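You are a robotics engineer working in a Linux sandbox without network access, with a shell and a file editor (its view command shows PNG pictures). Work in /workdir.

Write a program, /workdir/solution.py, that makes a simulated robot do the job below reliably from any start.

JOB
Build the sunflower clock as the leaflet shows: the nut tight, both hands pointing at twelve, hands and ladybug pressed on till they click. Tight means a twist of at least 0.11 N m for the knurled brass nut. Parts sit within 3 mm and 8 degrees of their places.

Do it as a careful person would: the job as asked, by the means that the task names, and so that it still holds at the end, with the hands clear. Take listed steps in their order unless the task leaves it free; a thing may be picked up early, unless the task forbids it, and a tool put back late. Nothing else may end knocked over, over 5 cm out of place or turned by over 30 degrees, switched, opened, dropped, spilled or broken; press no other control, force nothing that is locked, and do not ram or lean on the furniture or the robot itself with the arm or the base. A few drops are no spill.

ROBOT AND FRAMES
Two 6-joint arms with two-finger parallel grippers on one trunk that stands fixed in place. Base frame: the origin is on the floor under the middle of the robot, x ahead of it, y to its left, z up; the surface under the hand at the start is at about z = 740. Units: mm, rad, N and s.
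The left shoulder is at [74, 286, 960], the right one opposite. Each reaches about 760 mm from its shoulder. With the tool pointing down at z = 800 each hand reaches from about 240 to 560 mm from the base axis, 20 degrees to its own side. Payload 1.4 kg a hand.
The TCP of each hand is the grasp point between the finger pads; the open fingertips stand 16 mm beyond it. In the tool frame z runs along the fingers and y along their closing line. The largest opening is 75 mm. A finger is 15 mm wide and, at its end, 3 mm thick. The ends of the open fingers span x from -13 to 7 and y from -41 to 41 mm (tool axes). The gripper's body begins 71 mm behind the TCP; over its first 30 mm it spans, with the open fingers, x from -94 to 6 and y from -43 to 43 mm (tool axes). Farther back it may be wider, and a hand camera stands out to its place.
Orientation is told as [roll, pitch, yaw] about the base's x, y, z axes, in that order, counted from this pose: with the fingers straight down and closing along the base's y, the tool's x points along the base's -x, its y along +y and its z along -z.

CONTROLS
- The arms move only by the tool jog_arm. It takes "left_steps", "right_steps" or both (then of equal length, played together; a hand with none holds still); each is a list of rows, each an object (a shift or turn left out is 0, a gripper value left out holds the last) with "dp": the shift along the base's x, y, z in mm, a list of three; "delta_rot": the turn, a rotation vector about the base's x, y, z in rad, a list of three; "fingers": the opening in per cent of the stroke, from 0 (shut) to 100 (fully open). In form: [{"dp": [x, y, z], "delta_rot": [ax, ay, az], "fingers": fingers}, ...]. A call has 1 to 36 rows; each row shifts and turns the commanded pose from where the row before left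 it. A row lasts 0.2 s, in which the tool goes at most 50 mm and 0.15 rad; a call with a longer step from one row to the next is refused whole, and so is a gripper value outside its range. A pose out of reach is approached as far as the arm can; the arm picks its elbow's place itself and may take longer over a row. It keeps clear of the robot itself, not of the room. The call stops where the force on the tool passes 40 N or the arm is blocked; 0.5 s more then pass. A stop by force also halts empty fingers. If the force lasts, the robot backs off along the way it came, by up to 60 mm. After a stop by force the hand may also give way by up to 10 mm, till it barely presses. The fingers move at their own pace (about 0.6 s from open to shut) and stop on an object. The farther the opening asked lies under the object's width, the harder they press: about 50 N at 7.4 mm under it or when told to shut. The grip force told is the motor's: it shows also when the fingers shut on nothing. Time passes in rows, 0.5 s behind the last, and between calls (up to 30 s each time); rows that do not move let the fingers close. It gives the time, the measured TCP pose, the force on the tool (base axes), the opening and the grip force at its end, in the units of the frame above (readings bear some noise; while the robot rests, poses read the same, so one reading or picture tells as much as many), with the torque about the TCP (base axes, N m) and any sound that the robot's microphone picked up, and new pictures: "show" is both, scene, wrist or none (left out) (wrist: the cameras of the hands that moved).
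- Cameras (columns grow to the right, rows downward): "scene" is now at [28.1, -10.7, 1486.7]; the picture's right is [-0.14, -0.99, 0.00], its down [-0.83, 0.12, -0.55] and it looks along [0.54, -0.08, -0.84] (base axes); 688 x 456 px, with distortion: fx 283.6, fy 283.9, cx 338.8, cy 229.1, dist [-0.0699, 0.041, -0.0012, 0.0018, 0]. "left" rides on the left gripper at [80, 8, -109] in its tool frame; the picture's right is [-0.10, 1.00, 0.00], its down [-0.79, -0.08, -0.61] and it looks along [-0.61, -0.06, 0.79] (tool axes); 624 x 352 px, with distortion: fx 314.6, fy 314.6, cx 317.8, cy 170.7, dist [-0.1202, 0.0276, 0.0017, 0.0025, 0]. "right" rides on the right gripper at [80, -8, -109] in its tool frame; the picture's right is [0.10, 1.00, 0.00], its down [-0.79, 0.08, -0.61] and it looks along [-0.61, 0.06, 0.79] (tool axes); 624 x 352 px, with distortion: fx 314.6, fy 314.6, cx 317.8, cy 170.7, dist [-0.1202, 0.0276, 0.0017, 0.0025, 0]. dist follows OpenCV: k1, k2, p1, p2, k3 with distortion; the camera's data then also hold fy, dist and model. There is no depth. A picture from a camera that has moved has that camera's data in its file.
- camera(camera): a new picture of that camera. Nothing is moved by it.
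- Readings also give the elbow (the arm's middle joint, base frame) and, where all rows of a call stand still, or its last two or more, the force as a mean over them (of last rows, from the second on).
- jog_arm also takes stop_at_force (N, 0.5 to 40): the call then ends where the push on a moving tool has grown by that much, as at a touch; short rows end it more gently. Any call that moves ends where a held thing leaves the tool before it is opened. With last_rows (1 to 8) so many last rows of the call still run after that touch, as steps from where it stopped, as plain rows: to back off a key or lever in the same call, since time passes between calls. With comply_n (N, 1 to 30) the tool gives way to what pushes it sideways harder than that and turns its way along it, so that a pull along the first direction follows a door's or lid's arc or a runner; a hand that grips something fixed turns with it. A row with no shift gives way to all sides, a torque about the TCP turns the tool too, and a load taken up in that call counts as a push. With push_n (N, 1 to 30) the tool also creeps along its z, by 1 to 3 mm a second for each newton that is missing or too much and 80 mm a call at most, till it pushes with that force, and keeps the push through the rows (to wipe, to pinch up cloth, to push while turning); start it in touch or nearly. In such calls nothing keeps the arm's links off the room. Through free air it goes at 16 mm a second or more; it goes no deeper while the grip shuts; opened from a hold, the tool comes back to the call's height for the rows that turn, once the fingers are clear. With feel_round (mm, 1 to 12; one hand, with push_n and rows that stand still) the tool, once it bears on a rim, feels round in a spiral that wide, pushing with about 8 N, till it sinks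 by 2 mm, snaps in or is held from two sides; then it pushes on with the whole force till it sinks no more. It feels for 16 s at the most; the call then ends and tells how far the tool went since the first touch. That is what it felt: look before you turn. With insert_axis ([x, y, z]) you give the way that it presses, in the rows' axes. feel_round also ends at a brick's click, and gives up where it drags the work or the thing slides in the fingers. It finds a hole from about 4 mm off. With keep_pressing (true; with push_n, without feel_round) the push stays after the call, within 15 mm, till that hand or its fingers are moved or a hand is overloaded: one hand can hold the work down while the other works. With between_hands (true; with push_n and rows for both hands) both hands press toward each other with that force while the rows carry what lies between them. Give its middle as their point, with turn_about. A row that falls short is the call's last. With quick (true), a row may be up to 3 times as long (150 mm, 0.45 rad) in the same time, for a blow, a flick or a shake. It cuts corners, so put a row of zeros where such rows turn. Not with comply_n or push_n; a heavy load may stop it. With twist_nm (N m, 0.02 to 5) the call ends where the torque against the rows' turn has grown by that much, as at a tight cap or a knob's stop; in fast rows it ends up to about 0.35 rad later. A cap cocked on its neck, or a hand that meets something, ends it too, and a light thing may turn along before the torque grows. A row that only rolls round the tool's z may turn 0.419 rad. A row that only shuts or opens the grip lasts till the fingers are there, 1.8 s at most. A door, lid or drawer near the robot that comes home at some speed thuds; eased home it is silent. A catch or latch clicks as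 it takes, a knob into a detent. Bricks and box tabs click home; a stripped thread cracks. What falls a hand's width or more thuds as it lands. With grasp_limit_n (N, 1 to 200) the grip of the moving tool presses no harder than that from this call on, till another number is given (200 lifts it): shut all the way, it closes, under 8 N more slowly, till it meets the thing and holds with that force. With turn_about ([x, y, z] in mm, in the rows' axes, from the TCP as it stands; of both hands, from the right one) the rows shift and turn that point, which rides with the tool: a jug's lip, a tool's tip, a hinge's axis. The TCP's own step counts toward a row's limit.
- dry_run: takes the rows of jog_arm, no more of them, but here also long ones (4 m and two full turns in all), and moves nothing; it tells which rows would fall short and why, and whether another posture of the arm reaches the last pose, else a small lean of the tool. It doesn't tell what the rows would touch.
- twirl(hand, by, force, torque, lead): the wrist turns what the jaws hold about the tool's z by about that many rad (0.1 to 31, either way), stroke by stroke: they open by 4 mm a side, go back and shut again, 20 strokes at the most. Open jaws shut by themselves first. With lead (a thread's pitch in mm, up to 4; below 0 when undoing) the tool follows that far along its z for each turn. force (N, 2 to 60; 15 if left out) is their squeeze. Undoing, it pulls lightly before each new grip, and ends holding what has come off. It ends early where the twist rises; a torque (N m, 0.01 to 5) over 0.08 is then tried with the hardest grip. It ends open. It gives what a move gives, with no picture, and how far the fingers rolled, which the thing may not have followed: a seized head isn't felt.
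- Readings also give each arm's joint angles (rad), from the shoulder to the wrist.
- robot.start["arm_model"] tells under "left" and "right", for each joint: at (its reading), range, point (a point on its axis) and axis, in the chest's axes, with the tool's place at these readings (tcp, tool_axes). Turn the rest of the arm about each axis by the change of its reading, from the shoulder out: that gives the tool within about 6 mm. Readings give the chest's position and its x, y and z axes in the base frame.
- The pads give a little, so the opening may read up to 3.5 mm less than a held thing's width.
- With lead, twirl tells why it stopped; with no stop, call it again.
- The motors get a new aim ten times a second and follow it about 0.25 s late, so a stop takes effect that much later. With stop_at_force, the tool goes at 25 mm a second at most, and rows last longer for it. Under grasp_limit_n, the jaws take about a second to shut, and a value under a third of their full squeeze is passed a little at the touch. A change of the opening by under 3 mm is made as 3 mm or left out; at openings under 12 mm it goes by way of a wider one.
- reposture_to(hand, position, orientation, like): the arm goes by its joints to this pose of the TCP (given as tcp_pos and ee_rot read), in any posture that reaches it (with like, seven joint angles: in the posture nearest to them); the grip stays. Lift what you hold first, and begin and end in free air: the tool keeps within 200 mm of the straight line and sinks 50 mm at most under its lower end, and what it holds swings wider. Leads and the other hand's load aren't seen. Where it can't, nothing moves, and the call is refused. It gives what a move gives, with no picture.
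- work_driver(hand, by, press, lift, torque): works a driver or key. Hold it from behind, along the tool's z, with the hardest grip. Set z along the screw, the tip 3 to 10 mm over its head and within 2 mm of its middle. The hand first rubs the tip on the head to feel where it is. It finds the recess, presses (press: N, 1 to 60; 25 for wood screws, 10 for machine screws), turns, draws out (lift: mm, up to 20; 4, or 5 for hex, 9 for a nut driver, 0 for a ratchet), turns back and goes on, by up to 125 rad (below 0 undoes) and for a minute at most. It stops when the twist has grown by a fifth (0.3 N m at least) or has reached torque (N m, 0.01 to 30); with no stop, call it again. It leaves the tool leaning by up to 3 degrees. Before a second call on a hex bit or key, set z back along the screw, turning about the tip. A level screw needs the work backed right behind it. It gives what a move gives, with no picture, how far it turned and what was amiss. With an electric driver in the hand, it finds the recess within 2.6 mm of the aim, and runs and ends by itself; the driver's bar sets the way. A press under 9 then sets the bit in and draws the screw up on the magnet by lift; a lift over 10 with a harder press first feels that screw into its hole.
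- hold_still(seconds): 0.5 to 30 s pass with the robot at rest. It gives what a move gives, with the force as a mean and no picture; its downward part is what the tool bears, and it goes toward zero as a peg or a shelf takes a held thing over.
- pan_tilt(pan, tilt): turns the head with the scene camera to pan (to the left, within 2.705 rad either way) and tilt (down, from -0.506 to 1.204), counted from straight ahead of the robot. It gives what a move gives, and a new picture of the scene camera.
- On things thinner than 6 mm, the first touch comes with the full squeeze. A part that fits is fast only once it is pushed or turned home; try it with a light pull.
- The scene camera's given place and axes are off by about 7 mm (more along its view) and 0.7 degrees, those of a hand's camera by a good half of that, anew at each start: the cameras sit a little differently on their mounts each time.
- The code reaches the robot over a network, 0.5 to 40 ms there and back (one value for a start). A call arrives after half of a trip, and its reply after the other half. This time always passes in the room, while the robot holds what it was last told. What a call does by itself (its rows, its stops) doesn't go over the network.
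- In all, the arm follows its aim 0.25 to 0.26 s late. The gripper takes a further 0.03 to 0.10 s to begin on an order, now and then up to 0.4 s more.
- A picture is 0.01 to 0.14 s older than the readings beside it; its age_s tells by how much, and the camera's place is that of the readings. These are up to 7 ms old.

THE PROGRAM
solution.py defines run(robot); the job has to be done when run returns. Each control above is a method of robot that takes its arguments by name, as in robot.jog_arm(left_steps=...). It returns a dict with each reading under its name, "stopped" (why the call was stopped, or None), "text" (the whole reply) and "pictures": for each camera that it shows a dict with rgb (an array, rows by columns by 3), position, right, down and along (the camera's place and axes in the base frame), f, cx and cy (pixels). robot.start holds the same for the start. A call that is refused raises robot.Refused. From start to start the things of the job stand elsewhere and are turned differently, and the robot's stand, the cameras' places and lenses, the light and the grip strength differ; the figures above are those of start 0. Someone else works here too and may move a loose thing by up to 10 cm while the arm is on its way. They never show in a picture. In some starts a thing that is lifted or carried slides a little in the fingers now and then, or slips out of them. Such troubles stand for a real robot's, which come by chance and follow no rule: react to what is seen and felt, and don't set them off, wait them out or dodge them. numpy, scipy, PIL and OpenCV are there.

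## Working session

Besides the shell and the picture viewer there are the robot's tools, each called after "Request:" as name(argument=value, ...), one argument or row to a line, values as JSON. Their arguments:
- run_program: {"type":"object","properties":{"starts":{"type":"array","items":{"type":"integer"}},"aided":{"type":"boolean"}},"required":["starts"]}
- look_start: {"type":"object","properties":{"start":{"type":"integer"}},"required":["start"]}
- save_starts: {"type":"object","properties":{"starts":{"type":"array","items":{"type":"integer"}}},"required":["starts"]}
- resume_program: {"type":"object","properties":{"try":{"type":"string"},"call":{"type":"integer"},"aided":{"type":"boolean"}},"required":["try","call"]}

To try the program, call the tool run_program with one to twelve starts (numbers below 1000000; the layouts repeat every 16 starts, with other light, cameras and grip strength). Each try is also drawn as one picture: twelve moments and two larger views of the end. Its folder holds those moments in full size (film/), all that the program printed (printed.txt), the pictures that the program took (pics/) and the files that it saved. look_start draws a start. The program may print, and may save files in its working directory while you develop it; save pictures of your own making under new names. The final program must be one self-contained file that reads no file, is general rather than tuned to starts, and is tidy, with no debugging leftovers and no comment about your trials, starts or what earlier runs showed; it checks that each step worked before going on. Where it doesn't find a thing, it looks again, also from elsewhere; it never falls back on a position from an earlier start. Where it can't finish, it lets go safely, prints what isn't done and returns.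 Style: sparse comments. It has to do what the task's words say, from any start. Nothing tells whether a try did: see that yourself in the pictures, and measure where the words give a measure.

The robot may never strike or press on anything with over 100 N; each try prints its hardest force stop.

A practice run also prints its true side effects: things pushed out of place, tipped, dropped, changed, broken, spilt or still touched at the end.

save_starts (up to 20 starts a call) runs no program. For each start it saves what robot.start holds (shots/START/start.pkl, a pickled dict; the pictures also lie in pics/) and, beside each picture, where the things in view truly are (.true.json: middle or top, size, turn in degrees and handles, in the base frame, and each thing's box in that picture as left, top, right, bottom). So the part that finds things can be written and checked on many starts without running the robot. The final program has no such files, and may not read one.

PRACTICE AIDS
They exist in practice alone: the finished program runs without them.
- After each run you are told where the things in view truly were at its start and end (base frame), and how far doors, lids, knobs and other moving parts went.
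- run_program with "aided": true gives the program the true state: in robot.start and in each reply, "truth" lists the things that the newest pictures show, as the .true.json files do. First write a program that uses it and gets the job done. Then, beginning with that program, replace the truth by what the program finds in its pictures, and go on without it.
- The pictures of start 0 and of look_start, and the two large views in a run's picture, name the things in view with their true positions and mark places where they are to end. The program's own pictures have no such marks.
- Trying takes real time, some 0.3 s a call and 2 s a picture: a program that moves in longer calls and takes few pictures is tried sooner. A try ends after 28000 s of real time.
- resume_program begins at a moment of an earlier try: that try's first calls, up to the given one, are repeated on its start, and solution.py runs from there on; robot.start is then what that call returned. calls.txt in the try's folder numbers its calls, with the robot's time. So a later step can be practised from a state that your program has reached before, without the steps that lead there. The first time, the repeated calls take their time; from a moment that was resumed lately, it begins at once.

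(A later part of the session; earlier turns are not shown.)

View /workdir/view/a.png

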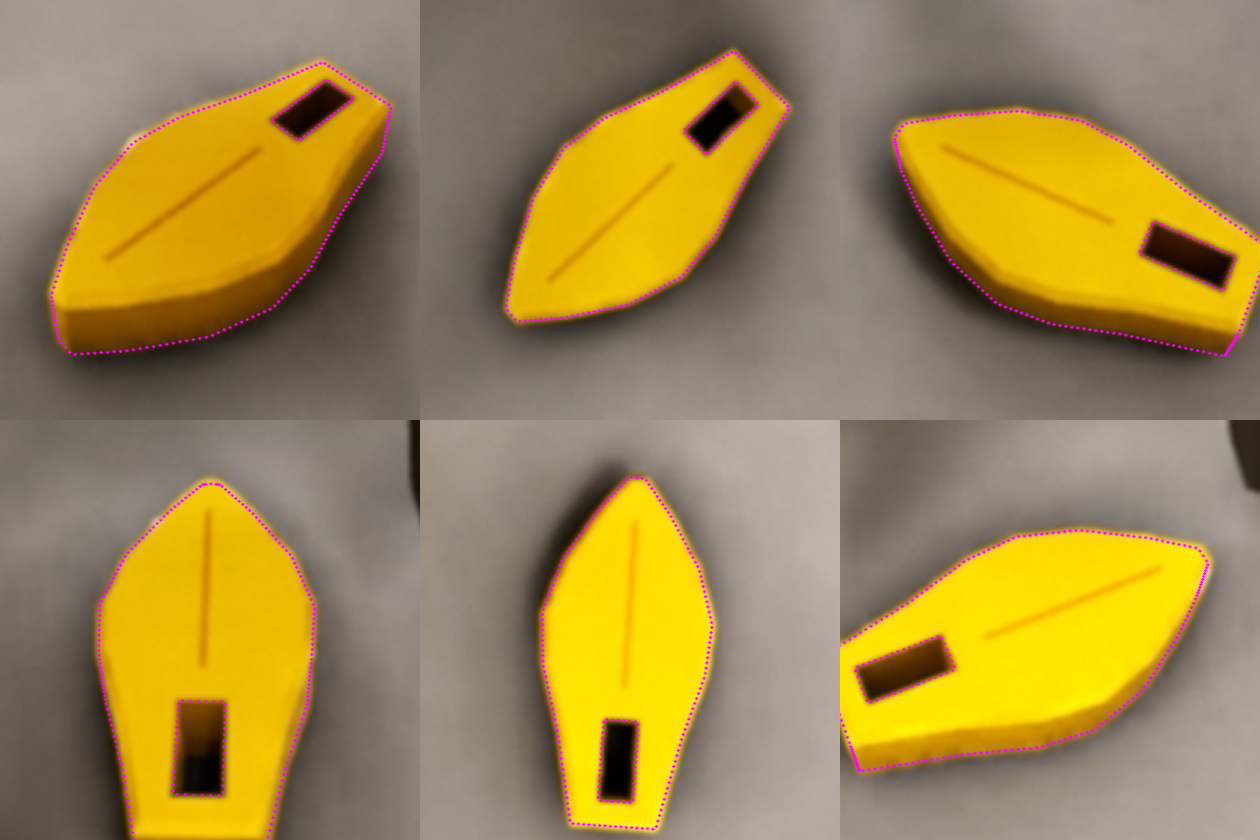

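```bash
cd /workdir && ls -la . src dev runs && cat src/10_geom.py src/20_vision.py src/25_hand.py
```

```text
.:
total 40
drwxr-xr-x  9 agent agent 4096 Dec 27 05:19 .
drwxr-xr-x 22 root  root  4096 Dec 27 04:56 ..
drwxr-xr-x  3 agent agent 4096 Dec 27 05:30 dev
drwxr-xr-x  2 agent agent 4096 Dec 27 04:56 pics
drwxr-xr-x  6 agent agent 4096 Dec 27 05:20 runs
drwxr-xr-x 18 agent agent 4096 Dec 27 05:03 shots
-rw-r--r--  1 agent agent 2092 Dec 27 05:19 solution.py
drwxr-xr-x  2 agent agent 4096 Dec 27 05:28 src
drwxr-xr-x  3 agent agent 4096 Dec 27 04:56 start0
drwxr-xr-x  2 agent agent 4096 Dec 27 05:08 view

dev:
total 25980
drwxr-xr-x 3 agent agent     4096 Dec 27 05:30 .
drwxr-xr-x 9 agent agent     4096 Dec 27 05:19 ..
drwxr-xr-x 2 agent agent     4096 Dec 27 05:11 __pycache__
-rw-r--r-- 1 agent agent 26535220 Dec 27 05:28 back.pkl
-rw-r--r-- 1 agent agent      808 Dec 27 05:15 crop.py
-rw-r--r-- 1 agent agent      814 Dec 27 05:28 hand.pkl
-rw-r--r-- 1 agent agent     2951 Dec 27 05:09 lib0.py
-rw-r--r-- 1 agent agent      448 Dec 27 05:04 mont.py
-rw-r--r-- 1 agent agent      692 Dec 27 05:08 sheet.py
-rw-r--r-- 1 agent agent     1132 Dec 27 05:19 t1.py
-rw-r--r-- 1 agent agent     1232 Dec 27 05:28 t2.py
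-rw-r--r-- 1 agent agent     2437 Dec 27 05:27 t3.py
-rw-r--r-- 1 agent agent      569 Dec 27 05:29 t4.py
-rw-r--r-- 1 agent agent      821 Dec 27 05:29 t5.py
-rw-r--r-- 1 agent agent     1878 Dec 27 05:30 t6.py
-rw-r--r-- 1 agent agent     7175 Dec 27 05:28 v.py

runs:
total 24
drwxr-xr-x 6 agent agent 4096 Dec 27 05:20 .
drwxr-xr-x 9 agent agent 4096 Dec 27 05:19 ..
drwxr-xr-x 3 agent agent 4096 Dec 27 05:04 002_start1
drwxr-xr-x 4 agent agent 4096 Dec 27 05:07 003_start5
drwxr-xr-x 4 agent agent 4096 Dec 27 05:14 004_start4
drwxr-xr-x 4 agent agent 4096 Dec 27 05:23 005_start4

src:
total 32
drwxr-xr-x 2 agent agent  4096 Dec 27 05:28 .
drwxr-xr-x 9 agent agent  4096 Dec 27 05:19 ..
-rw-r--r-- 1 agent agent  2070 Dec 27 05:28 10_geom.py
-rw-r--r-- 1 agent agent 12622 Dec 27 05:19 20_vision.py
-rw-r--r-- 1 agent agent  1031 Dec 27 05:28 25_hand.py
import functools
import itertools
import math

import cv2
import numpy as np
from scipy.optimize import least_squares, linear_sum_assignment
from scipy.spatial import ConvexHull
from scipy.spatial.transform import Rotation

TABLE = 740.0
DOWN = np.diag([-1.0, 1.0, -1.0])
UP = np.array([0.0, 0.0, 1.0])


# ---------------------------------------------------------------- geometry

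def rot(v):
    return cv2.Rodrigues(np.asarray(v, float))[0]


def rotvec(R):
    return Rotation.from_matrix(R).as_rotvec()


def pose(p=(0, 0, 0), R=None):
    T = np.eye(4)
    T[:3, 3] = p
    if R is not None:
        T[:3, :3] = R
    return T


def flat(x, y, z, yaw=0.0):
    return pose((x, y, z), rot([0, 0, yaw]))


def inv(T):
    return pose(-T[:3, :3].T @ T[:3, 3], T[:3, :3].T)


def apply(T, P):
    return np.asarray(P, float) @ T[:3, :3].T + T[:3, 3]


def twist(x):
    return pose(x[:3], rot(x[3:]))


def untwist(T):
    return np.r_[T[:3, 3], rotvec(T[:3, :3])]


def heading(T):
    return math.atan2(T[1, 0], T[0, 0])


def lean(T):
    return math.acos(min(1.0, max(-1.0, T[2, 2])))


def wrap(a):
    return (a + math.pi) % (2 * math.pi) - math.pi


def norm(v):
    return float(np.linalg.norm(v))


def unit(v):
    return v / (np.linalg.norm(v, axis=-1, keepdims=True) + 1e-12)


def circle(r, n=24, at=(0, 0)):
    a = np.arange(n) * 2 * math.pi / n
    return np.c_[np.cos(a), np.sin(a)] * r + at


def rect(x0, x1, y0, y1):
    return np.array([[x0, y0], [x1, y0], [x1, y1], [x0, y1]], float)


def turned(outline, a):
    return outline @ rot([0, 0, a])[:2, :2].T


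def inset(outline, d):
    e = unit(np.roll(outline, -1, 0) - outline)
    n1 = np.c_[-e[:, 1], e[:, 0]]
    n0 = np.roll(n1, 1, 0)
    return outline + d * (n0 + n1) / (1 + (n0 * n1).sum(1))[:, None]


def ring(outline, z):
    return np.c_[outline, np.full(len(outline), float(z))]


def prism(outline, z0, z1, bevel=0.0):
    if not bevel:
        return [ring(outline, z0), ring(outline, z1)]
    return [ring(outline, z0), ring(outline, z1 - bevel), ring(inset(outline, bevel), z1)]


# ---------------------------------------------------------------- pictures

def ramp(x, a, b):
    return np.clip((x - a) / (b - a), 0, 1)


def band(x, a, b, c, d):
    return ramp(x, a, b) * ramp(x, d, c)


# Membership in a colour class by hue, saturation and value (the table's value is 1).
COLOURS = {
    "green": lambda h, s, v: band(h, 72, 88, 150, 170) * ramp(s, 0.2, 0.45) * ramp(v, 0.05, 0.12),
    "leaf": lambda h, s, v: band(h, 66, 78, 112, 125) * ramp(s, 0.3, 0.6) * ramp(v, 0.15, 0.3),
    "yellow": lambda h, s, v: band(h, 30, 38, 62, 75) * ramp(s, 0.35, 0.65) * ramp(v, 0.3, 0.5),
    "orange": lambda h, s, v: band(h, 4, 11, 30, 42) * ramp(s, 0.35, 0.65) * ramp(v, 0.3, 0.5),
    "red": lambda h, s, v: band(h, -30, -15, 10, 22) * ramp(s, 0.35, 0.6) * ramp(v, 0.25, 0.45),
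    "wood": lambda h, s, v: band(h, 10, 22, 55, 80) * ramp(s, 0.1, 0.22) * ramp(v, 0.3, 0.55),
    "brass": lambda h, s, v: band(h, 15, 25, 58, 70) * ramp(s, 0.6, 0.8) * ramp(v, 0.2, 0.35),
    "brown": lambda h, s, v: band(h, -25, -8, 35, 50) * ramp(s, 0.18, 0.42) * ramp(v, 1.35, 1.0),
    "white": lambda h, s, v: ramp(s, 0.38, 0.18) * ramp(v, 0.6, 1.0),
    "black": lambda h, s, v: ramp(v, 0.75, 0.4),
}


class View:
    """A picture with its lens and the camera's pose T in the room."""

    def __init__(self, pic, T=None):
        self.K = np.array([[pic["f"], 0, pic["cx"]], [0, pic["fy"], pic["cy"]], [0, 0, 1]])
        self.dist = np.array(pic["dist"], float)
        given = pose(pic["position"], np.array([pic["right"], pic["down"], pic["along"]]).T)
        self.T = given if T is None else T
        self.raw = pic["rgb"]
        self.size = np.array(self.raw.shape[1::-1])
        rgb = self.raw.astype(np.float32)
        few = rgb[::3, ::3].reshape(-1, 3)
        top = few.max(1)
        grey = (top - few.min(1) < 0.24 * top) & (top > 70) & (top < 225)
        table = np.median(few[grey], axis=0) if grey.sum() > 300 else np.array([135.0, 132.0, 128.0])
        self.rgb = cv2.GaussianBlur(rgb / table.astype(np.float32), (0, 0), 0.6)
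        h, self.s, self.v = cv2.split(cv2.cvtColor(self.rgb, cv2.COLOR_RGB2HSV))
        self.h = np.where(h > 270, h - 360, h)
        self.maps = {}

    def colour(self, name):
        if name not in self.maps:
            self.maps[name] = COLOURS[name](self.h, self.s, self.v).astype(np.float32)
        return self.maps[name]

    def pixels(self, X):
        """Pixels of points given in the camera's frame."""
        k1, k2, p1, p2, k3 = self.dist
        z = np.maximum(X[..., 2], 1.0)
        x, y = np.clip(X[..., 0] / z, -3, 3), np.clip(X[..., 1] / z, -3, 3)
        r = x * x + y * y
        g = 1 + r * (k1 + r * (k2 + r * k3))
        u = x * g + 2 * p1 * x * y + p2 * (r + 2 * x * x)
        w = y * g + 2 * p2 * x * y + p1 * (r + 2 * y * y)
        return np.stack([u * self.K[0, 0] + self.K[0, 2], w * self.K[1, 1] + self.K[1, 2]], -1)

    def project(self, P):
        return self.pixels(apply(inv(self.T), P))

    def rays(self, uv):
        """Directions in the camera's frame, with a depth of 1."""
        uv = np.asarray(uv, float).reshape(-1, 1, 2)
        xy = cv2.undistortPointsIter(uv, self.K, self.dist, None, None, (1, 12, 0)).reshape(-1, 2)
        return np.c_[xy, np.ones(len(xy))]

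    def onto(self, uv, z):
        d = self.rays(uv) @ self.T[:3, :3].T
        return self.T[:3, 3] + d * ((z - self.T[2, 3]) / np.minimum(d[:, 2], -1e-3))[:, None]

    def within(self, uv, margin=0):
        return ((uv >= margin) & (uv <= self.size - 1 - margin)).all(-1)


def sample(image, uv):
    uv = uv.astype(np.float32)
    return cv2.remap(image, uv[..., 0], uv[..., 1], cv2.INTER_LINEAR, borderMode=cv2.BORDER_REPLICATE)


class Shape:
    """Solids as (colour, rings from bottom to top), and holes as (colour, outline, colour inside)."""

    def __init__(self, solids, holes=(), step=2.0):
        self.colours = [c for c, _ in solids]
        self.corners = np.vstack([r for _, rings in solids for r in rings])
        self.planes, self.balls, edges = [], [], []
        for k, (_, rings) in enumerate(solids):
            pts = np.vstack(rings)
            eq = ConvexHull(pts).equations
            self.planes.append(eq[np.unique(eq.round(3), axis=0, return_index=True)[1]])
            mid = (pts.max(0) + pts.min(0)) / 2
            self.balls.append((mid, np.linalg.norm(pts - mid, axis=1).max()))
            nxt = [np.roll(r, -1, 0) for r in rings]
            sides = [unit(np.cross(b1 - a0, b0 - a1) * -1) for a0, a1, b0, b1 in zip(rings, nxt, rings[1:], nxt[1:])]
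            sides = [s * np.sign((s * (r - r.mean(0))).sum()) for s, r in zip(sides, rings)]
            caps = [np.tile(unit(np.cross(r, n).sum(0)) * sign, (len(r), 1))
                    for r, n, sign in ((rings[0], nxt[0], -1), (rings[-1], nxt[-1], 1))]
            faces = [caps[0]] + sides + [caps[1]]
            for i, r in enumerate(rings):
                edges += [(*e, k, -1) for e in zip(r, nxt[i], faces[i], faces[i + 1])]
            for i, s in enumerate(sides):
                edges += [(*e, k, -1) for e in zip(rings[i], rings[i + 1], np.roll(s, 1, 0), s)]
        self.holes = [(c, inner) for c, _, inner in holes]
        for j, (_, rim, _) in enumerate(holes):
            nxt = np.roll(rim, -1, 0)
            up = unit(np.cross(rim, nxt).sum(0))
            edges += [(a, b, up, np.cross(up, unit(b - a)), -1, j) for a, b in zip(rim, nxt)]
        a, b, n1, n2, solid, hole = (np.array(x) for x in zip(*edges))
        self.a, self.b = a, b
        count = np.maximum(1, np.round(np.linalg.norm(b - a, axis=1) / step)).astype(int)
        self.edge = np.repeat(np.arange(len(a)), count)
        self.t = np.concatenate([(np.arange(n) + 0.5) / n for n in count])[:, None]
        e = self.edge
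        self.points = a[e] + (b - a)[e] * self.t
        self.along = unit(b - a)[e]
        self.weight = np.minimum(1.0, np.linalg.norm(b - a, axis=1) / step)[e]
        self.n1, self.n2, self.solid, self.hole = n1[e], n2[e], solid[e], hole[e]


def cast(rays, things, skip=None):
    """Depth and colour of what rays from the camera meet first; things are (shape, pose in the camera)."""
    depth = np.full(len(rays), np.inf)
    colour = np.full(len(rays), "", dtype="U8")
    length = (rays * rays).sum(1)
    for i, (shape, T) in enumerate(things):
        o, d = inv(T)[:3, 3], rays @ T[:3, :3]
        for k, (eq, (mid, radius)) in enumerate(zip(shape.planes, shape.balls)):
            m = mid - o
            near = m @ m - (d @ m) ** 2 / length < radius ** 2
            if i == 0 and skip is not None:
                near &= skip != k
            idx = np.flatnonzero(near)
            if not len(idx):
                continue
            slope = d[idx] @ eq[:, :3].T
            t = -(eq[:, :3] @ o + eq[:, 3]) / np.where(np.abs(slope) < 1e-9, 1e-9, slope)
            enter = np.where(slope < -1e-9, t, -np.inf).max(1)
            leave = np.where(slope >= -1e-9, t, np.inf).min(1)
            hit = (enter < leave) & (enter > 0) & (enter < depth[idx])
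            depth[idx[hit]] = enter[hit]
            colour[idx[hit]] = shape.colours[k]
    return depth, colour


def outline(view, shape, T, others, margin=2.5):
    """Visible outline samples of a shape at T (camera frame): indices, outward normals, colours within and without."""
    sight = inv(T)[:3, 3] - shape.points
    f1, f2 = (shape.n1 * sight).sum(1), (shape.n2 * sight).sum(1)
    idx = np.flatnonzero(np.where(shape.hole < 0, f1 * f2 < 0, f1 > 0.25 * np.linalg.norm(sight, axis=1)))
    X = apply(T, shape.points[idx])
    uv = view.pixels(X)
    keep = view.within(uv, 4) & (X[:, 2] > 20)
    idx, X, uv = idx[keep], X[keep], uv[keep]
    if not len(idx):
        return idx, uv, np.array([], "U8"), np.array([], "U8"), np.zeros(0)
    tangent = view.pixels(X + 0.5 * shape.along[idx] @ T[:3, :3].T) - uv
    span = np.linalg.norm(tangent, axis=1)
    normal = unit(np.c_[tangent[:, 1], -tangent[:, 0]])
    hole = shape.hole[idx]
    out = np.where(hole[:, None] < 0, shape.n1[idx] + shape.n2[idx], shape.n2[idx])
    normal *= np.sign(((view.pixels(X + 0.5 * out @ T[:3, :3].T) - uv) * normal).sum(1))[:, None]
    inner = np.array([shape.colours[s] if h < 0 else shape.holes[h][0] for s, h in zip(shape.solid[idx], hole)], "U8")
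    things = [(shape, T)] + list(others)
    skip = shape.solid[idx]
    d_in, c_in = cast(view.rays(uv - margin * normal), things, skip)
    d_out, outer = cast(view.rays(uv + margin * normal), things, skip)
    slack = X[:, 2] - 2.5 * margin * X[:, 2] / view.K[0, 0]
    outer = np.where(hole < 0, outer, np.array([shape.holes[h][1] if h >= 0 else "" for h in hole], "U8"))
    keep = ((d_in > slack) | ((c_in == inner) & (hole < 0))) & (d_out > slack) & (outer != inner)
    weight = shape.weight[idx] * np.minimum(1.0, span * 2 * X[:, 2] / view.K[0, 0]) ** 2
    return idx[keep], normal[keep], inner[keep], outer[keep], weight[keep]


def edges_near(view, uv, normal, inner, outer, reach):
    """Offset along each normal to the nearest edge with the right colour within, and its strength."""
    s = np.arange(-reach - 3, reach + 3.01, 0.5)
    grid = uv[:, None] + s[None, :, None] * normal[:, None]
    member = np.zeros(grid.shape[:2], np.float32)
    for name in set(inner):
        rows = inner == name
        member[rows] = sample(view.colour(name), grid[rows])
    rgb = sample(view.rgb, grid)
    dark = outer == "hole"
    member[dark] = rgb[dark].max(2) / np.maximum(rgb[dark].max((1, 2)), 0.2)[:, None]
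    drop = (member[:, 2:-10] + member[:, 4:-8] - member[:, 8:-4] - member[:, 10:-2]) / 2
    k = (drop * np.exp(-0.25 * (s[6:-6] / reach) ** 2)).argmax(1)
    n = np.arange(len(uv))
    strength, k = drop[n, k], k + 6
    within, without = rgb[n, k - 5], rgb[n, k + 5]
    # Judged across the part's own colour, its shading doesn't shift the edge.
    own = unit(within)
    vivid = ~dark & ~np.isin(inner, ("black", "brown", "white")) & ~np.isin(outer, ("black", "brown"))
    axis = without - within
    axis -= own * (own * axis).sum(1, keepdims=True) * np.where(vivid & (inner != "wood"), 0.85, 0.0)[:, None]
    line = (rgb * unit(axis)[:, None]).sum(2)
    slope = np.pad(line[:, 2:] - line[:, :-2], ((0, 0), (1, 1)))
    window = k[:, None] + np.arange(-4, 5)
    j = window[n, slope[n[:, None], window].argmax(1)]
    a, b, c = slope[n, j - 1], slope[n, j], slope[n, j + 1]
    offset = s[j] + 0.5 * np.clip(0.5 * (a - c) / np.minimum(a - 2 * b + c, -1e-6), -1, 1)
    return offset, ramp(strength, 0.15, 0.5) * ramp(b, 0.01, 0.04)


class Fit:
    def __init__(self, T, share, count, info):
        self.T, self.share, self.count, self.info = T, share, count, info

    def good(self, share=0.6, count=20):
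        return self.share >= share and self.count >= count


def fit(view, parts, T, sigma, others=(), reaches=(8, 5, 3, 2, 2), prior=None):
    """Refines the pose T (camera frame) of a group of (shape, pose in the group) on its outlines.

    sigma is the doubt about the prior pose, in the group's own axes. Others may hide parts of it."""
    prior = T if prior is None else prior
    firm = 1 / np.asarray(sigma, float) ** 2
    share, count, H = 0.0, 0, np.zeros((6, 6))
    for reach in reaches:
        found = []
        for i, (shape, at) in enumerate(parts):
            rest = [(s, T @ a) for j, (s, a) in enumerate(parts) if j != i] + list(others)
            idx, normal, inner, outer, weight = outline(view, shape, T @ at, rest)
            found.append((apply(at, shape.points[idx]), normal, inner, outer, weight))
        P, normal, inner, outer, weight = (np.concatenate(x) for x in zip(*found))
        if len(P) < 6:
            return Fit(T, 0.0, 0, H)
        uv = view.pixels(apply(T, P))
        offset, strength = edges_near(view, uv, normal, inner, outer, reach)
        goal = (uv * normal).sum(1) + offset
        for scale in np.maximum(0.5, reach * np.array([0.6, 0.4, 0.25, 0.2])):
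            here = (view.pixels(apply(T, P)) * normal).sum(1)
            J = np.stack([((view.pixels(apply(T @ twist(d), P)) * normal).sum(1) - here) / d.sum()
                          for d in np.diag([1e-2] * 3 + [1e-4] * 3)], 1)
            miss = goal - here
            w = weight * strength / (1 + (miss / scale) ** 2) ** 2 / max(1.0, scale) ** 2
            H = J.T @ (J * w[:, None])
            T = T @ twist(np.linalg.solve(H + np.diag(firm), J.T @ (w * miss) - firm * untwist(inv(prior) @ T)))
        agree = weight * (np.abs(miss) < 1.2) * (strength > 0.3)
        share, count = agree.sum() / weight.sum(), agree.sum()
    return Fit(T, share, count, H)


# ---------------------------------------------------------------- the gripper

SIDE = {"right": 1, "left": -1}
TIP = 16.0
# Sections of a finger: z, rear x, front x, inner y, outer y.
FINGER_END = [(-30, -46.5, 7, 2.3, 15.5), (-9.5, -26.8, 7, 0.6, 7.1), (TIP, -5.2, 7, 0, 2.75)]
FINGER_ROOTS = ([(-60.9, -66, 7, 1.7, 25.1), (-52.7, -60, 7, 1.7, 25.1)],
                [(-68.6, -66, 5.6, 2.7, 24.5), (-47.7, -56, 5.6, 2.7, 24.4)])


@functools.lru_cache(maxsize=None)
def gripper(side, width):
    def span(x0, x1, y0, y1, sign):
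        return rect(x0, x1, *sorted((sign * (width / 2 + y0), sign * (width / 2 + y1))))

    solids = [("black", prism(rect(-94, -0.9, -37.8, 37.8), -100, -68.9))]
    for sign, root, front in zip((SIDE[side], -SIDE[side]), FINGER_ROOTS, (-20, 5.7)):
        rings = [ring(span(*s[1:], sign), s[0]) for s in root + FINGER_END]
        solids += [("black", rings[:4]), ("black", rings[3:]),
                   ("black", prism(span(-94, front, -35, 20, sign), -72, -61.7))]
    return Shape(solids)
```

```bash
cd /workdir && cat dev/v.py dev/t1.py dev/t5.py dev/t6.py dev/lib0.py solution.py
```

```text
import glob,pickle,json,sys,os
for f in sorted(glob.glob('/workdir/src/[0-9]*.py')): exec(compile(open(f).read(),f,'exec'))
np.set_printoptions(precision=2,suppress=True,linewidth=170)
def draw(view,things,others=(),sc=2,im=None,col=(255,0,255)):
    if im is None: im=cv2.resize(view.raw[:,:,::-1],None,fx=sc,fy=sc,interpolation=cv2.INTER_CUBIC)
    for i,(s,T) in enumerate(things):
        rest=[t for j,t in enumerate(things) if j!=i]+list(others)
        idx=outline(view,s,T,rest)[0]
        for u in view.pixels(apply(T,s.points[idx])):
            cv2.circle(im,tuple((((u+.5)*sc-.5)*16).astype(int)),14,col,-1,cv2.LINE_AA,4)
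    return im
def tile(ims,cols,out,flip=True):
    ims=[cv2.rotate(i,1) if flip else i for i in ims]
    h=max(i.shape[0] for i in ims);w=max(i.shape[1] for i in ims)
    ims=[cv2.copyMakeBorder(i,0,h-i.shape[0],0,w-i.shape[1],0) for i in ims]
    while len(ims)%cols: ims.append(np.zeros_like(ims[0]))
    cv2.imwrite('/workdir/view/'+out,np.vstack([np.hstack(ims[k:k+cols]) for k in range(0,len(ims),cols)]))
def toolT(o,h): return pose(o[h+'_tcp_pos'],Rotation.from_euler('xyz',o[h+'_ee_rot']).as_matrix()@DOWN)
def topview(view,z,x0,x1,y0,y1,ppm=6,F=np.eye(4)):
    xs=np.arange(x0,x1,1/ppm);ys=np.arange(y1,y0,-1/ppm)
    P=np.stack(np.broadcast_arrays(xs[None],ys[:,None],z),-1)
    uv=view.project(apply(F,P)).astype(np.float32)
    im=cv2.remap(view.raw[:,:,::-1],uv[...,0],uv[...,1],cv2.INTER_CUBIC)
    for x in range(int(np.ceil(x0/10))*10,int(x1),10):
        cv2.line(im,(int((x-x0)*ppm),0),(int((x-x0)*ppm),im.shape[0]),(255,255,0) if x else (255,0,255),1); cv2.putText(im,str(x),(int((x-x0)*ppm)+1,12),0,.4,(255,0,0),1)
    for y in range(int(np.ceil(y0/10))*10,int(y1),10):
        cv2.line(im,(0,int((y1-y)*ppm)),(im.shape[1],int((y1-y)*ppm)),(255,255,0) if y else (255,0,255),1); cv2.putText(im,str(y),(1,int((y1-y)*ppm)-2),0,.4,(255,0,0),1)
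    return im
def bundle(fn,p,free,views,Ts,sig=None,others=None,reaches=(8,5,3,2,2),shared=None,psig=3.0,step=2.0,verbose=True):
    """Ts: object pose in each camera. shared: None -> each pose free; else one common correction (sigma list)."""
    p=dict(p);p0=dict(p);Ts=[T.copy() for T in Ts];T0=[T.copy() for T in Ts]
    mk=lambda q:(lambda r:Shape(*r,step=step) if isinstance(r,tuple) else Shape(r,step=step))(fn(q))
    sig=np.array([20,20,20,.1,.1,.1] if sig is None else sig)
    n=len(views);nf=len(free)
    for reach in reaches:
        S=mk(p);D=[]
        for k in free:
            q=dict(p);q[k]+=0.02;S2=mk(q);e=S.edge
            D.append((S2.a[e]+(S2.b-S2.a)[e]*S.t-S.points)/0.02)
        rows=[]
        N=nf+6*n+6
        for i,(v,T) in enumerate(zip(views,Ts)):
            idx,nr,inn,out,w=outline(v,S,T,others[i] if others else [])
            if len(idx)<4: continue
            P=S.points[idx];uv=v.pixels(apply(T,P));off,st=edges_near(v,uv,nr,inn,out,reach)
            here=(uv*nr).sum(1);J=np.zeros((len(P),N))
            for j in range(nf): J[:,j]=((v.pixels(apply(T,P+.01*D[j][idx]))*nr).sum(1)-here)/.01
            for j,d in enumerate(np.diag([1e-2]*3+[1e-4]*3)):
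                J[:,nf+6*i+j]=J[:,N-6+j]=((v.pixels(apply(T@twist(d),P))*nr).sum(1)-here)/d.sum()
            rows.append((J,off,w*st))
        J,r,w0=(np.concatenate(x) for x in zip(*rows))
        firm=np.r_[np.full(nf,1/psig**2),np.tile(1/sig**2,n),1/np.array(shared if shared is not None else [1e-6]*6)**2]
        cur=np.r_[[p[k]-p0[k] for k in free],np.concatenate([untwist(inv(a)@b) for a,b in zip(T0,Ts)]),np.zeros(6)]
        x=np.zeros(N)
        for sc in np.maximum(.5,reach*np.array([.6,.4,.25,.2,.2])):
            m=r-J@x;w=w0/(1+(m/sc)**2)**2/max(1,sc)**2
            H=J.T@(J*w[:,None])+np.diag(firm)
            x=np.linalg.solve(H,J.T@(w*r)-firm*cur)
        for j,k in enumerate(free): p[k]+=x[j]
        Ts=[T@twist(x[nf+6*i:nf+6*i+6]+x[-6:]) for i,T in enumerate(Ts)]
        T0=[T@twist(x[-6:]) for T in T0]
    m=r-J@x;sd=np.sqrt(np.diag(np.linalg.inv(H)))
    if verbose:
        print('inliers %.2f rms %.2f'%((w0*(abs(m)<1)).sum()/w0.sum(),np.sqrt(np.average(m[abs(m)<1]**2,weights=w0[abs(m)<1]))))
        print('  '.join('%s=%.2f(%.2f)'%(k,p[k],sd[j]) for j,k in enumerate(free)))
    return p,Ts,mk(p)
def bundle2(fn,p,free,views,Ts,group,keys,sig,reaches=(8,5,3,2,2),psig=3.0,step=2.0,others=None,freef=False):
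    """fn(p,key)->solids. Ts: pose per group (camera frame)."""
    p=dict(p);p0=dict(p);Ts=[T.copy() for T in Ts];T0=[T.copy() for T in Ts]
    mk=lambda q,key:(lambda r:Shape(*r,step=step) if isinstance(r,tuple) else Shape(r,step=step))(fn(q,key))
    sig=np.array(sig,float);n=len(Ts);nf=len(free);N=nf+6*n+1
    for reach in reaches:
        SS={}
        for key in set(keys):
            S=mk(p,key);D=[]
            for k in free:
                q=dict(p);q[k]+=0.02;S2=mk(q,key);e=S.edge
                D.append((S2.a[e]+(S2.b-S2.a)[e]*S.t-S.points)/0.02)
            SS[key]=S,D
        rows=[]
        for m,(v,i,key) in enumerate(zip(views,group,keys)):
            S,D=SS[key];T=Ts[i]
            idx,nr,inn,out,w=outline(v,S,T,others[m] if others else [])
            if len(idx)<4: continue
            P=S.points[idx];uv=v.pixels(apply(T,P));off,st=edges_near(v,uv,nr,inn,out,reach)
            here=(uv*nr).sum(1);J=np.zeros((len(P),N))
            for j in range(nf): J[:,j]=((v.pixels(apply(T,P+.01*D[j][idx]))*nr).sum(1)-here)/.01
            for j,d in enumerate(np.diag([1e-2]*3+[1e-4]*3)):
                J[:,nf+6*i+j]=((v.pixels(apply(T@twist(d),P))*nr).sum(1)-here)/d.sum()
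            J[:,-1]=((uv-v.K[:2,2])*nr).sum(1)
            rows.append((J,off,w*st))
        J,r,w0=(np.concatenate(x) for x in zip(*rows))
        firm=np.r_[np.full(nf,1/psig**2),np.tile(1/sig**2,n),1 if freef else 1e16]
        cur=np.r_[[p[k]-p0[k] for k in free],np.concatenate([untwist(inv(a)@b) for a,b in zip(T0,Ts)]),0]
        x=np.zeros(N)
        for sc in np.maximum(.5,reach*np.array([.6,.4,.25,.2,.2])):
            m=r-J@x;w=w0/(1+(m/sc)**2)**2/max(1,sc)**2
            H=J.T@(J*w[:,None])+np.diag(firm)
            x=np.linalg.solve(H,J.T@(w*r)-firm*cur)
        for j,k in enumerate(free): p[k]+=x[j]
        Ts=[T@twist(x[nf+6*i:nf+6*i+6]) for i,T in enumerate(Ts)]
        for v in views: v.K[0,0]*=1+x[-1];v.K[1,1]*=1+x[-1]
    m=r-J@x;sd=np.sqrt(np.diag(np.linalg.inv(H)))
    print('inliers %.2f rms %.2f'%((w0*(abs(m)<1)).sum()/w0.sum(),np.sqrt(np.average(m[abs(m)<1]**2,weights=w0[abs(m)<1]))),'f',views[0].K[0,0],sd[-1]*314)
    print(', '.join('%s=%.2f(%.2f)'%(k,p[k],sd[j]) for j,k in enumerate(free)))
    return p,Ts,{k:mk(p,k) for k in set(keys)}
def mount(h):
    s=1 if h=='left' else -1
    R=np.array([[-.097*s,-.788,-.608],[.9953,-.077*s,-.0595*s],[0,-.611,.7917]]);u,_,vt=np.linalg.svd(R)
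    return pose([80,8*s,-109],u@vt)
DEG=np.array([1,1,1,57.3,57.3,57.3])
def calib_mount(start,h):
    v=View(start['pictures'][h]);S=gripper(h,75.0)
    f=fit(v,[(S,np.eye(4))],inv(mount(h)),[6,4,6,.005,.005,.005],[],reaches=(30,25,15,10,8,5,3,2))
    return inv(f.T)
def getview(o,h,M):
    v=View(o['pictures'][h],toolT(o,h)@M);v.hand=[(gripper(h,round(o[h+'_width'],1)),inv(M))];v.o=o;v.side=h
    return v
exec(open('/workdir/dev/v.py').read())
start,log=pickle.load(open('runs/004_start4/log.pkl','rb'))
def back(p):
    s=[('green',prism(circle(p['R'],48),0,p['h'],p['bev'])),
       ('green',prism(rect(-p['L'],-80,-p['sw'],p['sw']),0,p['h'],p['bev'])),
       ('green',prism(rect(-p['cx']-p['cw'],-p['cx']+p['cw'],-p['cl'],p['cl']),0,p['h'],p['bev']))]
    for k in range(12): s.append(('wood',prism(turned(rect(p['pr']-p['pl'],p['pr']+p['pl'],-p['pw'],p['pw']),k*math.pi/6),p['h'],p['h']+p['ph'],p['pb'])))
    for sg in(1,-1): s.append(('wood',prism(rect(-p['cx']-p['lw'],-p['cx']+p['lw'],sg*p['ly']-p['lw'],sg*p['ly']+p['lw']),p['h'],p['h']+p['ph'],p['pb'])))
    return s
p=dict(R=86,h=14,bev=1,L=184,sw=9,cx=152,cw=9,cl=26,pr=68,pl=6.5,pw=2.7,ph=11,pb=1,lw=4,ly=17)
B=Shape(back(p))
F=flat(426,-45.3,740,np.radians(2))
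ims=[]
for tag,o in log[:11]:
    v=View(o['pictures']['right'])
    T=inv(v.T)@F
    f=fit(v,[(B,np.eye(4))],T,[20,20,20,.1,.1,.1],reaches=(25,25,20,14,10,8,5,3,2,2))
    print(tag,f.share,f.count,untwist(inv(F)@v.T@f.T)*[1,1,1,57.3,57.3,57.3])
    ims.append(draw(v,[(B,f.T)],sc=1))
tile(ims[:10],2,'a.png')
exec(open('/workdir/dev/v.py').read())
start,log=pickle.load(open('runs/004_start4/log.pkl','rb'));_,log2=pickle.load(open('runs/005_start4/log.pkl','rb'))
M={h:calib_mount(start,h) for h in SIDE}
def V(l,tag): return [getview(o,list(o['pictures'])[0],M[list(o['pictures'])[0]]) for t,o in l if t==tag and o['pictures']]
if __name__=='__main__':
    ims=[topview(v,754,-50,50,-32,32,7,flat(364,215,0,np.radians(22))) for v in V(log2,'petal')[5:12:3]]
    ims+=[topview(v,754,-50,50,-32,32,7,flat(266,-247,0,np.radians(80))) for v in V(log,'leaf')[1::2]]
    tile(ims,2,'a.png',False)
    ims=[topview(v,762,-42,42,-42,42,6,flat(440,-216,0,np.radians(-33))) for v in V(log,'mov')[1::3]]
    ims+=[topview(v,754,-80,80,-80,80,4.3,flat(300,-380,0,np.radians(0))) for v in V(log,'rack')[1:4:2]]
    tile(ims,2,'b.png',False)
__name__='x';exec(open('/workdir/dev/t5.py').read())
def petal(col,L):
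    def fn(p,k=0):
        half=np.array([[p['x0'],p['y0']]]+[[p['x%d'%i],p['y%d'%i]] for i in range(1,6)]+[[p['x0']+L,p['y6']]])
        o=np.vstack([half*[1,-1],half[::-1]])
        return [(col,prism(o,0,p['h'],p['b']))],[(col,ring(rect(-p['sl'],p['sl'],-p['sw'],p['sw']),p['h']),'hole')]
    return fn
def run(fn,p,free,views,F,sig=[20,20,4,.02,.02,.1],out='a.png',crop=70,first=(20,14,10,8,5,3,2),psig=2,sel=None):
    r=fn(p);S=Shape(*r) if isinstance(r,tuple) else Shape(r);vs=[];Ts=[]
    for v in views:
        f=fit(v,[(S,np.eye(4))],inv(v.T)@F,[10,10,4,.02,.02,.05],v.hand,reaches=first)
        print('%.2f %d'%(f.share,f.count),untwist(inv(F)@v.T@f.T)*DEG)
        if f.good(.3,20): vs.append(v);Ts.append(f.T)
    for it in range(2):
        p,Ts,SS=bundle2(fn,p,free,vs,Ts,list(range(len(Ts))),[0]*len(Ts),sig,others=[v.hand for v in vs],reaches=(5,3,2,2),psig=psig,step=1.0)
    ims=[]
    for v,T in zip(vs,Ts):
        print(untwist(inv(F)@v.T@T)*DEG)
        im=draw(v,[(SS[0],T)],v.hand,sc=3);c=v.pixels(apply(T,SS[0].corners.mean(0))).astype(int)
        im=cv2.copyMakeBorder(im,900,900,900,900,0);ims.append(im[900+3*(c[1]-crop):900+3*(c[1]+crop),900+3*(c[0]-crop):900+3*(c[0]+crop)])
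    tile(ims[:6] if sel is None else [ims[i] for i in sel],max(1,1400//(6*crop)),out)
    return p
if sys.argv[1]=='petal':
    p=dict(x0=-11.5,y0=8,x1=5,y1=11.5,x2=16,y2=15.5,x3=25,y3=16.5,x4=36,y4=13,x5=46,y5=7,y6=1.5,h=14,b=1,sl=7.3,sw=3.3)
    run(petal('yellow',66.3),p,list(p),V(log2,'petal'),flat(364,215,740,np.radians(22))@flat(-21.5,0,0),sel=[0,2,4,6,8,10])
    p=dict(x0=-10,y0=8,x1=5,y1=11,x2=18,y2=16.5,x3=29,y3=18,x4=41,y4=13.5,x5=50,y5=7.5,y6=1.5,h=14,b=1,sl=4.3,sw=4.3)
    run(petal('leaf',68.3),p,list(p),V(log,'leaf'),flat(266,-247,740,np.radians(80))@flat(-24,0,0),out='b.png')
import numpy as np, cv2
from scipy.spatial.transform import Rotation as Rot
R0=np.diag([-1.,1,-1])
def rpy2R(r): return Rot.from_euler('xyz',r).as_matrix()@R0
def R2rpy(R): return Rot.from_matrix(R@R0).as_euler('xyz')
def K(c): return np.array([[c['f'],0,c['cx']],[0,c['fy'],c['cy']],[0,0,1.]])
def camR(c): return np.array([c['right'],c['down'],c['along']]).T
def rays(c,uv):
    p=cv2.undistortPointsIter(np.array(uv,float).reshape(-1,1,2),K(c),np.array(c['dist']),None,None,(3,30,1e-6)).reshape(-1,2)
    return np.c_[p,np.ones(len(p))]@camR(c).T
def onz(c,uv,z):
    d=rays(c,uv); p=np.array(c['position'])
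    return p+d*((z-p[2])/d[:,2])[:,None]
def proj(c,P):
    X=(np.array(P,float).reshape(-1,3)-c['position'])@camR(c)
    return cv2.projectPoints(X,np.zeros(3),np.zeros(3),K(c),np.array(c['dist']))[0].reshape(-1,2)
class Arm:
    def __init__(s,robot,h):
        s.r=robot;s.h=h;s.upd(robot.start); s.cp=s.p.copy(); s.cR=s.R.copy()
    def upd(s,o):
        s.o=o;s.p=np.array(o[s.h+'_tcp_pos']);s.R=rpy2R(o[s.h+'_ee_rot'])
    def go(s,p,R=None,fingers=None,show='none',v=40,w=0.14,tail=0,**kw):
        R=s.R if R is None else R
        d=np.array(p,float)-s.p; rv=Rot.from_matrix(R@s.R.T).as_rotvec()
        n=int(max(1,np.ceil(np.linalg.norm(d)/v),np.ceil(np.linalg.norm(rv)/w)))
        row={'dp':list(d/n),'delta_rot':list(rv/n)}
        if fingers is not None: row['fingers']=fingers
        o=s.r.jog_arm(**{s.h+'_steps':[row]*n+[{}]*tail},show=show,**kw)
        s.upd(o)
        print(s.h,'go',np.round(p,1),np.round(R2rpy(R),3),'->',s.p,o[s.h+'_ee_rot'],o[s.h+'_contact_force'],o['stopped'],'t',o['t'])
        return o
class Kin:
    IDX=[0,1,3,4,5,6]
    def __init__(s,start,h):
        m=start['arm_model'][h]; c=np.array(start['chest position'])
        s.q0=np.array(m['at'])[s.IDX]; s.lim=np.array(m['range'])[s.IDX]
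        s.pt=np.array(m['point'])[s.IDX]+c; a=np.array(m['axis'])[s.IDX]; s.ax=a/np.linalg.norm(a,axis=1)[:,None]
        s.p0=np.array(m['tcp'])+c; u,_,v=np.linalg.svd(np.array(m['tool_axes']).T); s.R0=u@v
    def fk(s,q,jac=False):
        R=np.eye(3);t=np.zeros(3);A=[];P=[]
        for i in range(6):
            A.append(R@s.ax[i]);P.append(R@s.pt[i]+t)
            r=cv2.Rodrigues(s.ax[i]*(q[i]-s.q0[i]))[0]
            t=R@(s.pt[i]-r@s.pt[i])+t;R=R@r
        p=R@s.p0+t
        if not jac: return p,R@s.R0
        A=np.array(A);P=np.array(P)
        return p,R@s.R0,np.vstack([np.cross(A,p-P).T,A.T]),P
    def ik(s,p,R,q=None,m=0.0):
        q=s.q0.copy() if q is None else q.copy()
        W=np.array([1,1,1,200,200,200.])
        for _ in range(40):
            pp,RR,J,_=s.fk(q,True)
            e=np.r_[p-pp,cv2.Rodrigues(R@RR.T)[0].ravel()]*W
            if np.abs(e).max()<0.05: return q
            J=J*W[:,None]
            dq=np.linalg.solve(J.T@J+25*np.eye(6),J.T@e)
            dq*=min(1,0.5/np.abs(dq).max())
            q=np.clip(q+dq,s.lim[:,0]+m,s.lim[:,1]-m)
        return None
import sys,pickle; sys.path.insert(0,'/workdir/dev')
from lib0 import *
def run(robot):
    L=Arm(robot,'left');A=Arm(robot,'right')
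    log=[]
    def rec(o,tag):
        o=dict(o);o.pop('truth',None);log.append((tag,o))
    kr=Kin(robot.start,'right');kl=Kin(robot.start,'left')
    def look(tgt,yaw,pitch,dist,tag,A=A,k=kr,off=0.25,roll=0):
        R=rpy2R([roll,pitch,yaw])
        a=np.arctan2(0.61,0.79)-off
        d=R@np.array([-np.sin(a),0,np.cos(a)])
        p=np.array(tgt)-d*dist-R@np.array([80,0,-109.])
        if k.ik(p,R,None,0.03) is None: print('skip',tag,yaw,pitch);return
        if p[2]<782: print('low',tag,p);return
        if np.linalg.norm(p-A.p)>60 and A.p[2]<850: A.go(A.p+[0,0,40])
        rec(A.go(p,R,show='wrist',tail=2),tag)
    # fingers
    A.go([380,-600,830],rpy2R([0,-0.0,-0.7]));L.go([420,470,800],rpy2R([0,0,0.5]))
    for f in (100,80,60,45,30,15,0,100):
        rec(robot.jog_arm(left_steps=[{'fingers':f}]*4,right_steps=[{'fingers':f}]*4,show='wrist'),'fingers')
    # petals
    for yaw in (-1.8,-0.6,0.6,1.7):
        for pitch,dist in((-0.25,150),(0,165),(0.35,190)):
            look([364,215,750],yaw,pitch,dist,'petal',L,kl)
    L.go([300,300,880],rpy2R([0,0,0]))
    for yaw in (-1.8,-0.9,0,0.9):
        look([426,-47,760],yaw,0,225,'backL',L,kl)
        look([380,-47,760],yaw,-0.25,225,'backL',L,kl)
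    # one hand seen by the other
    L.go([330,170,850],rpy2R([0,0,-1.57]))
    A.go([330,-300,900],rpy2R([0,0,0]))
    for yaw,f in ((0,100),(0,30),(0.8,30),(1.57,100),(-1.2,60)):
        A.go([330,-40,830],rpy2R([0,0,yaw]),fingers=f,tail=2)
        rec(robot.camera(camera='left'),'other')
    L.go([300,450,950],rpy2R([0,0,0]))
    A.go([400,-200,900],rpy2R([0,0,0]),fingers=100)
    for yaw in (-0.9,0,0.9,1.8):
        look([400,-47,760],yaw,-0.3,235,'back')
    # leaflet
    A.go([450,-150,920],rpy2R([0,-0.5,0]))
    for y in (-170,-60,20):
        for x,z,pt in((600,880,-0.62),(590,960,-0.75)):
            rec(A.go([x,y,z],rpy2R([0,pt,0.3]),show='wrist',tail=1),'leaflet')
    pickle.dump((robot.start,log),open('log.pkl','wb'))
```

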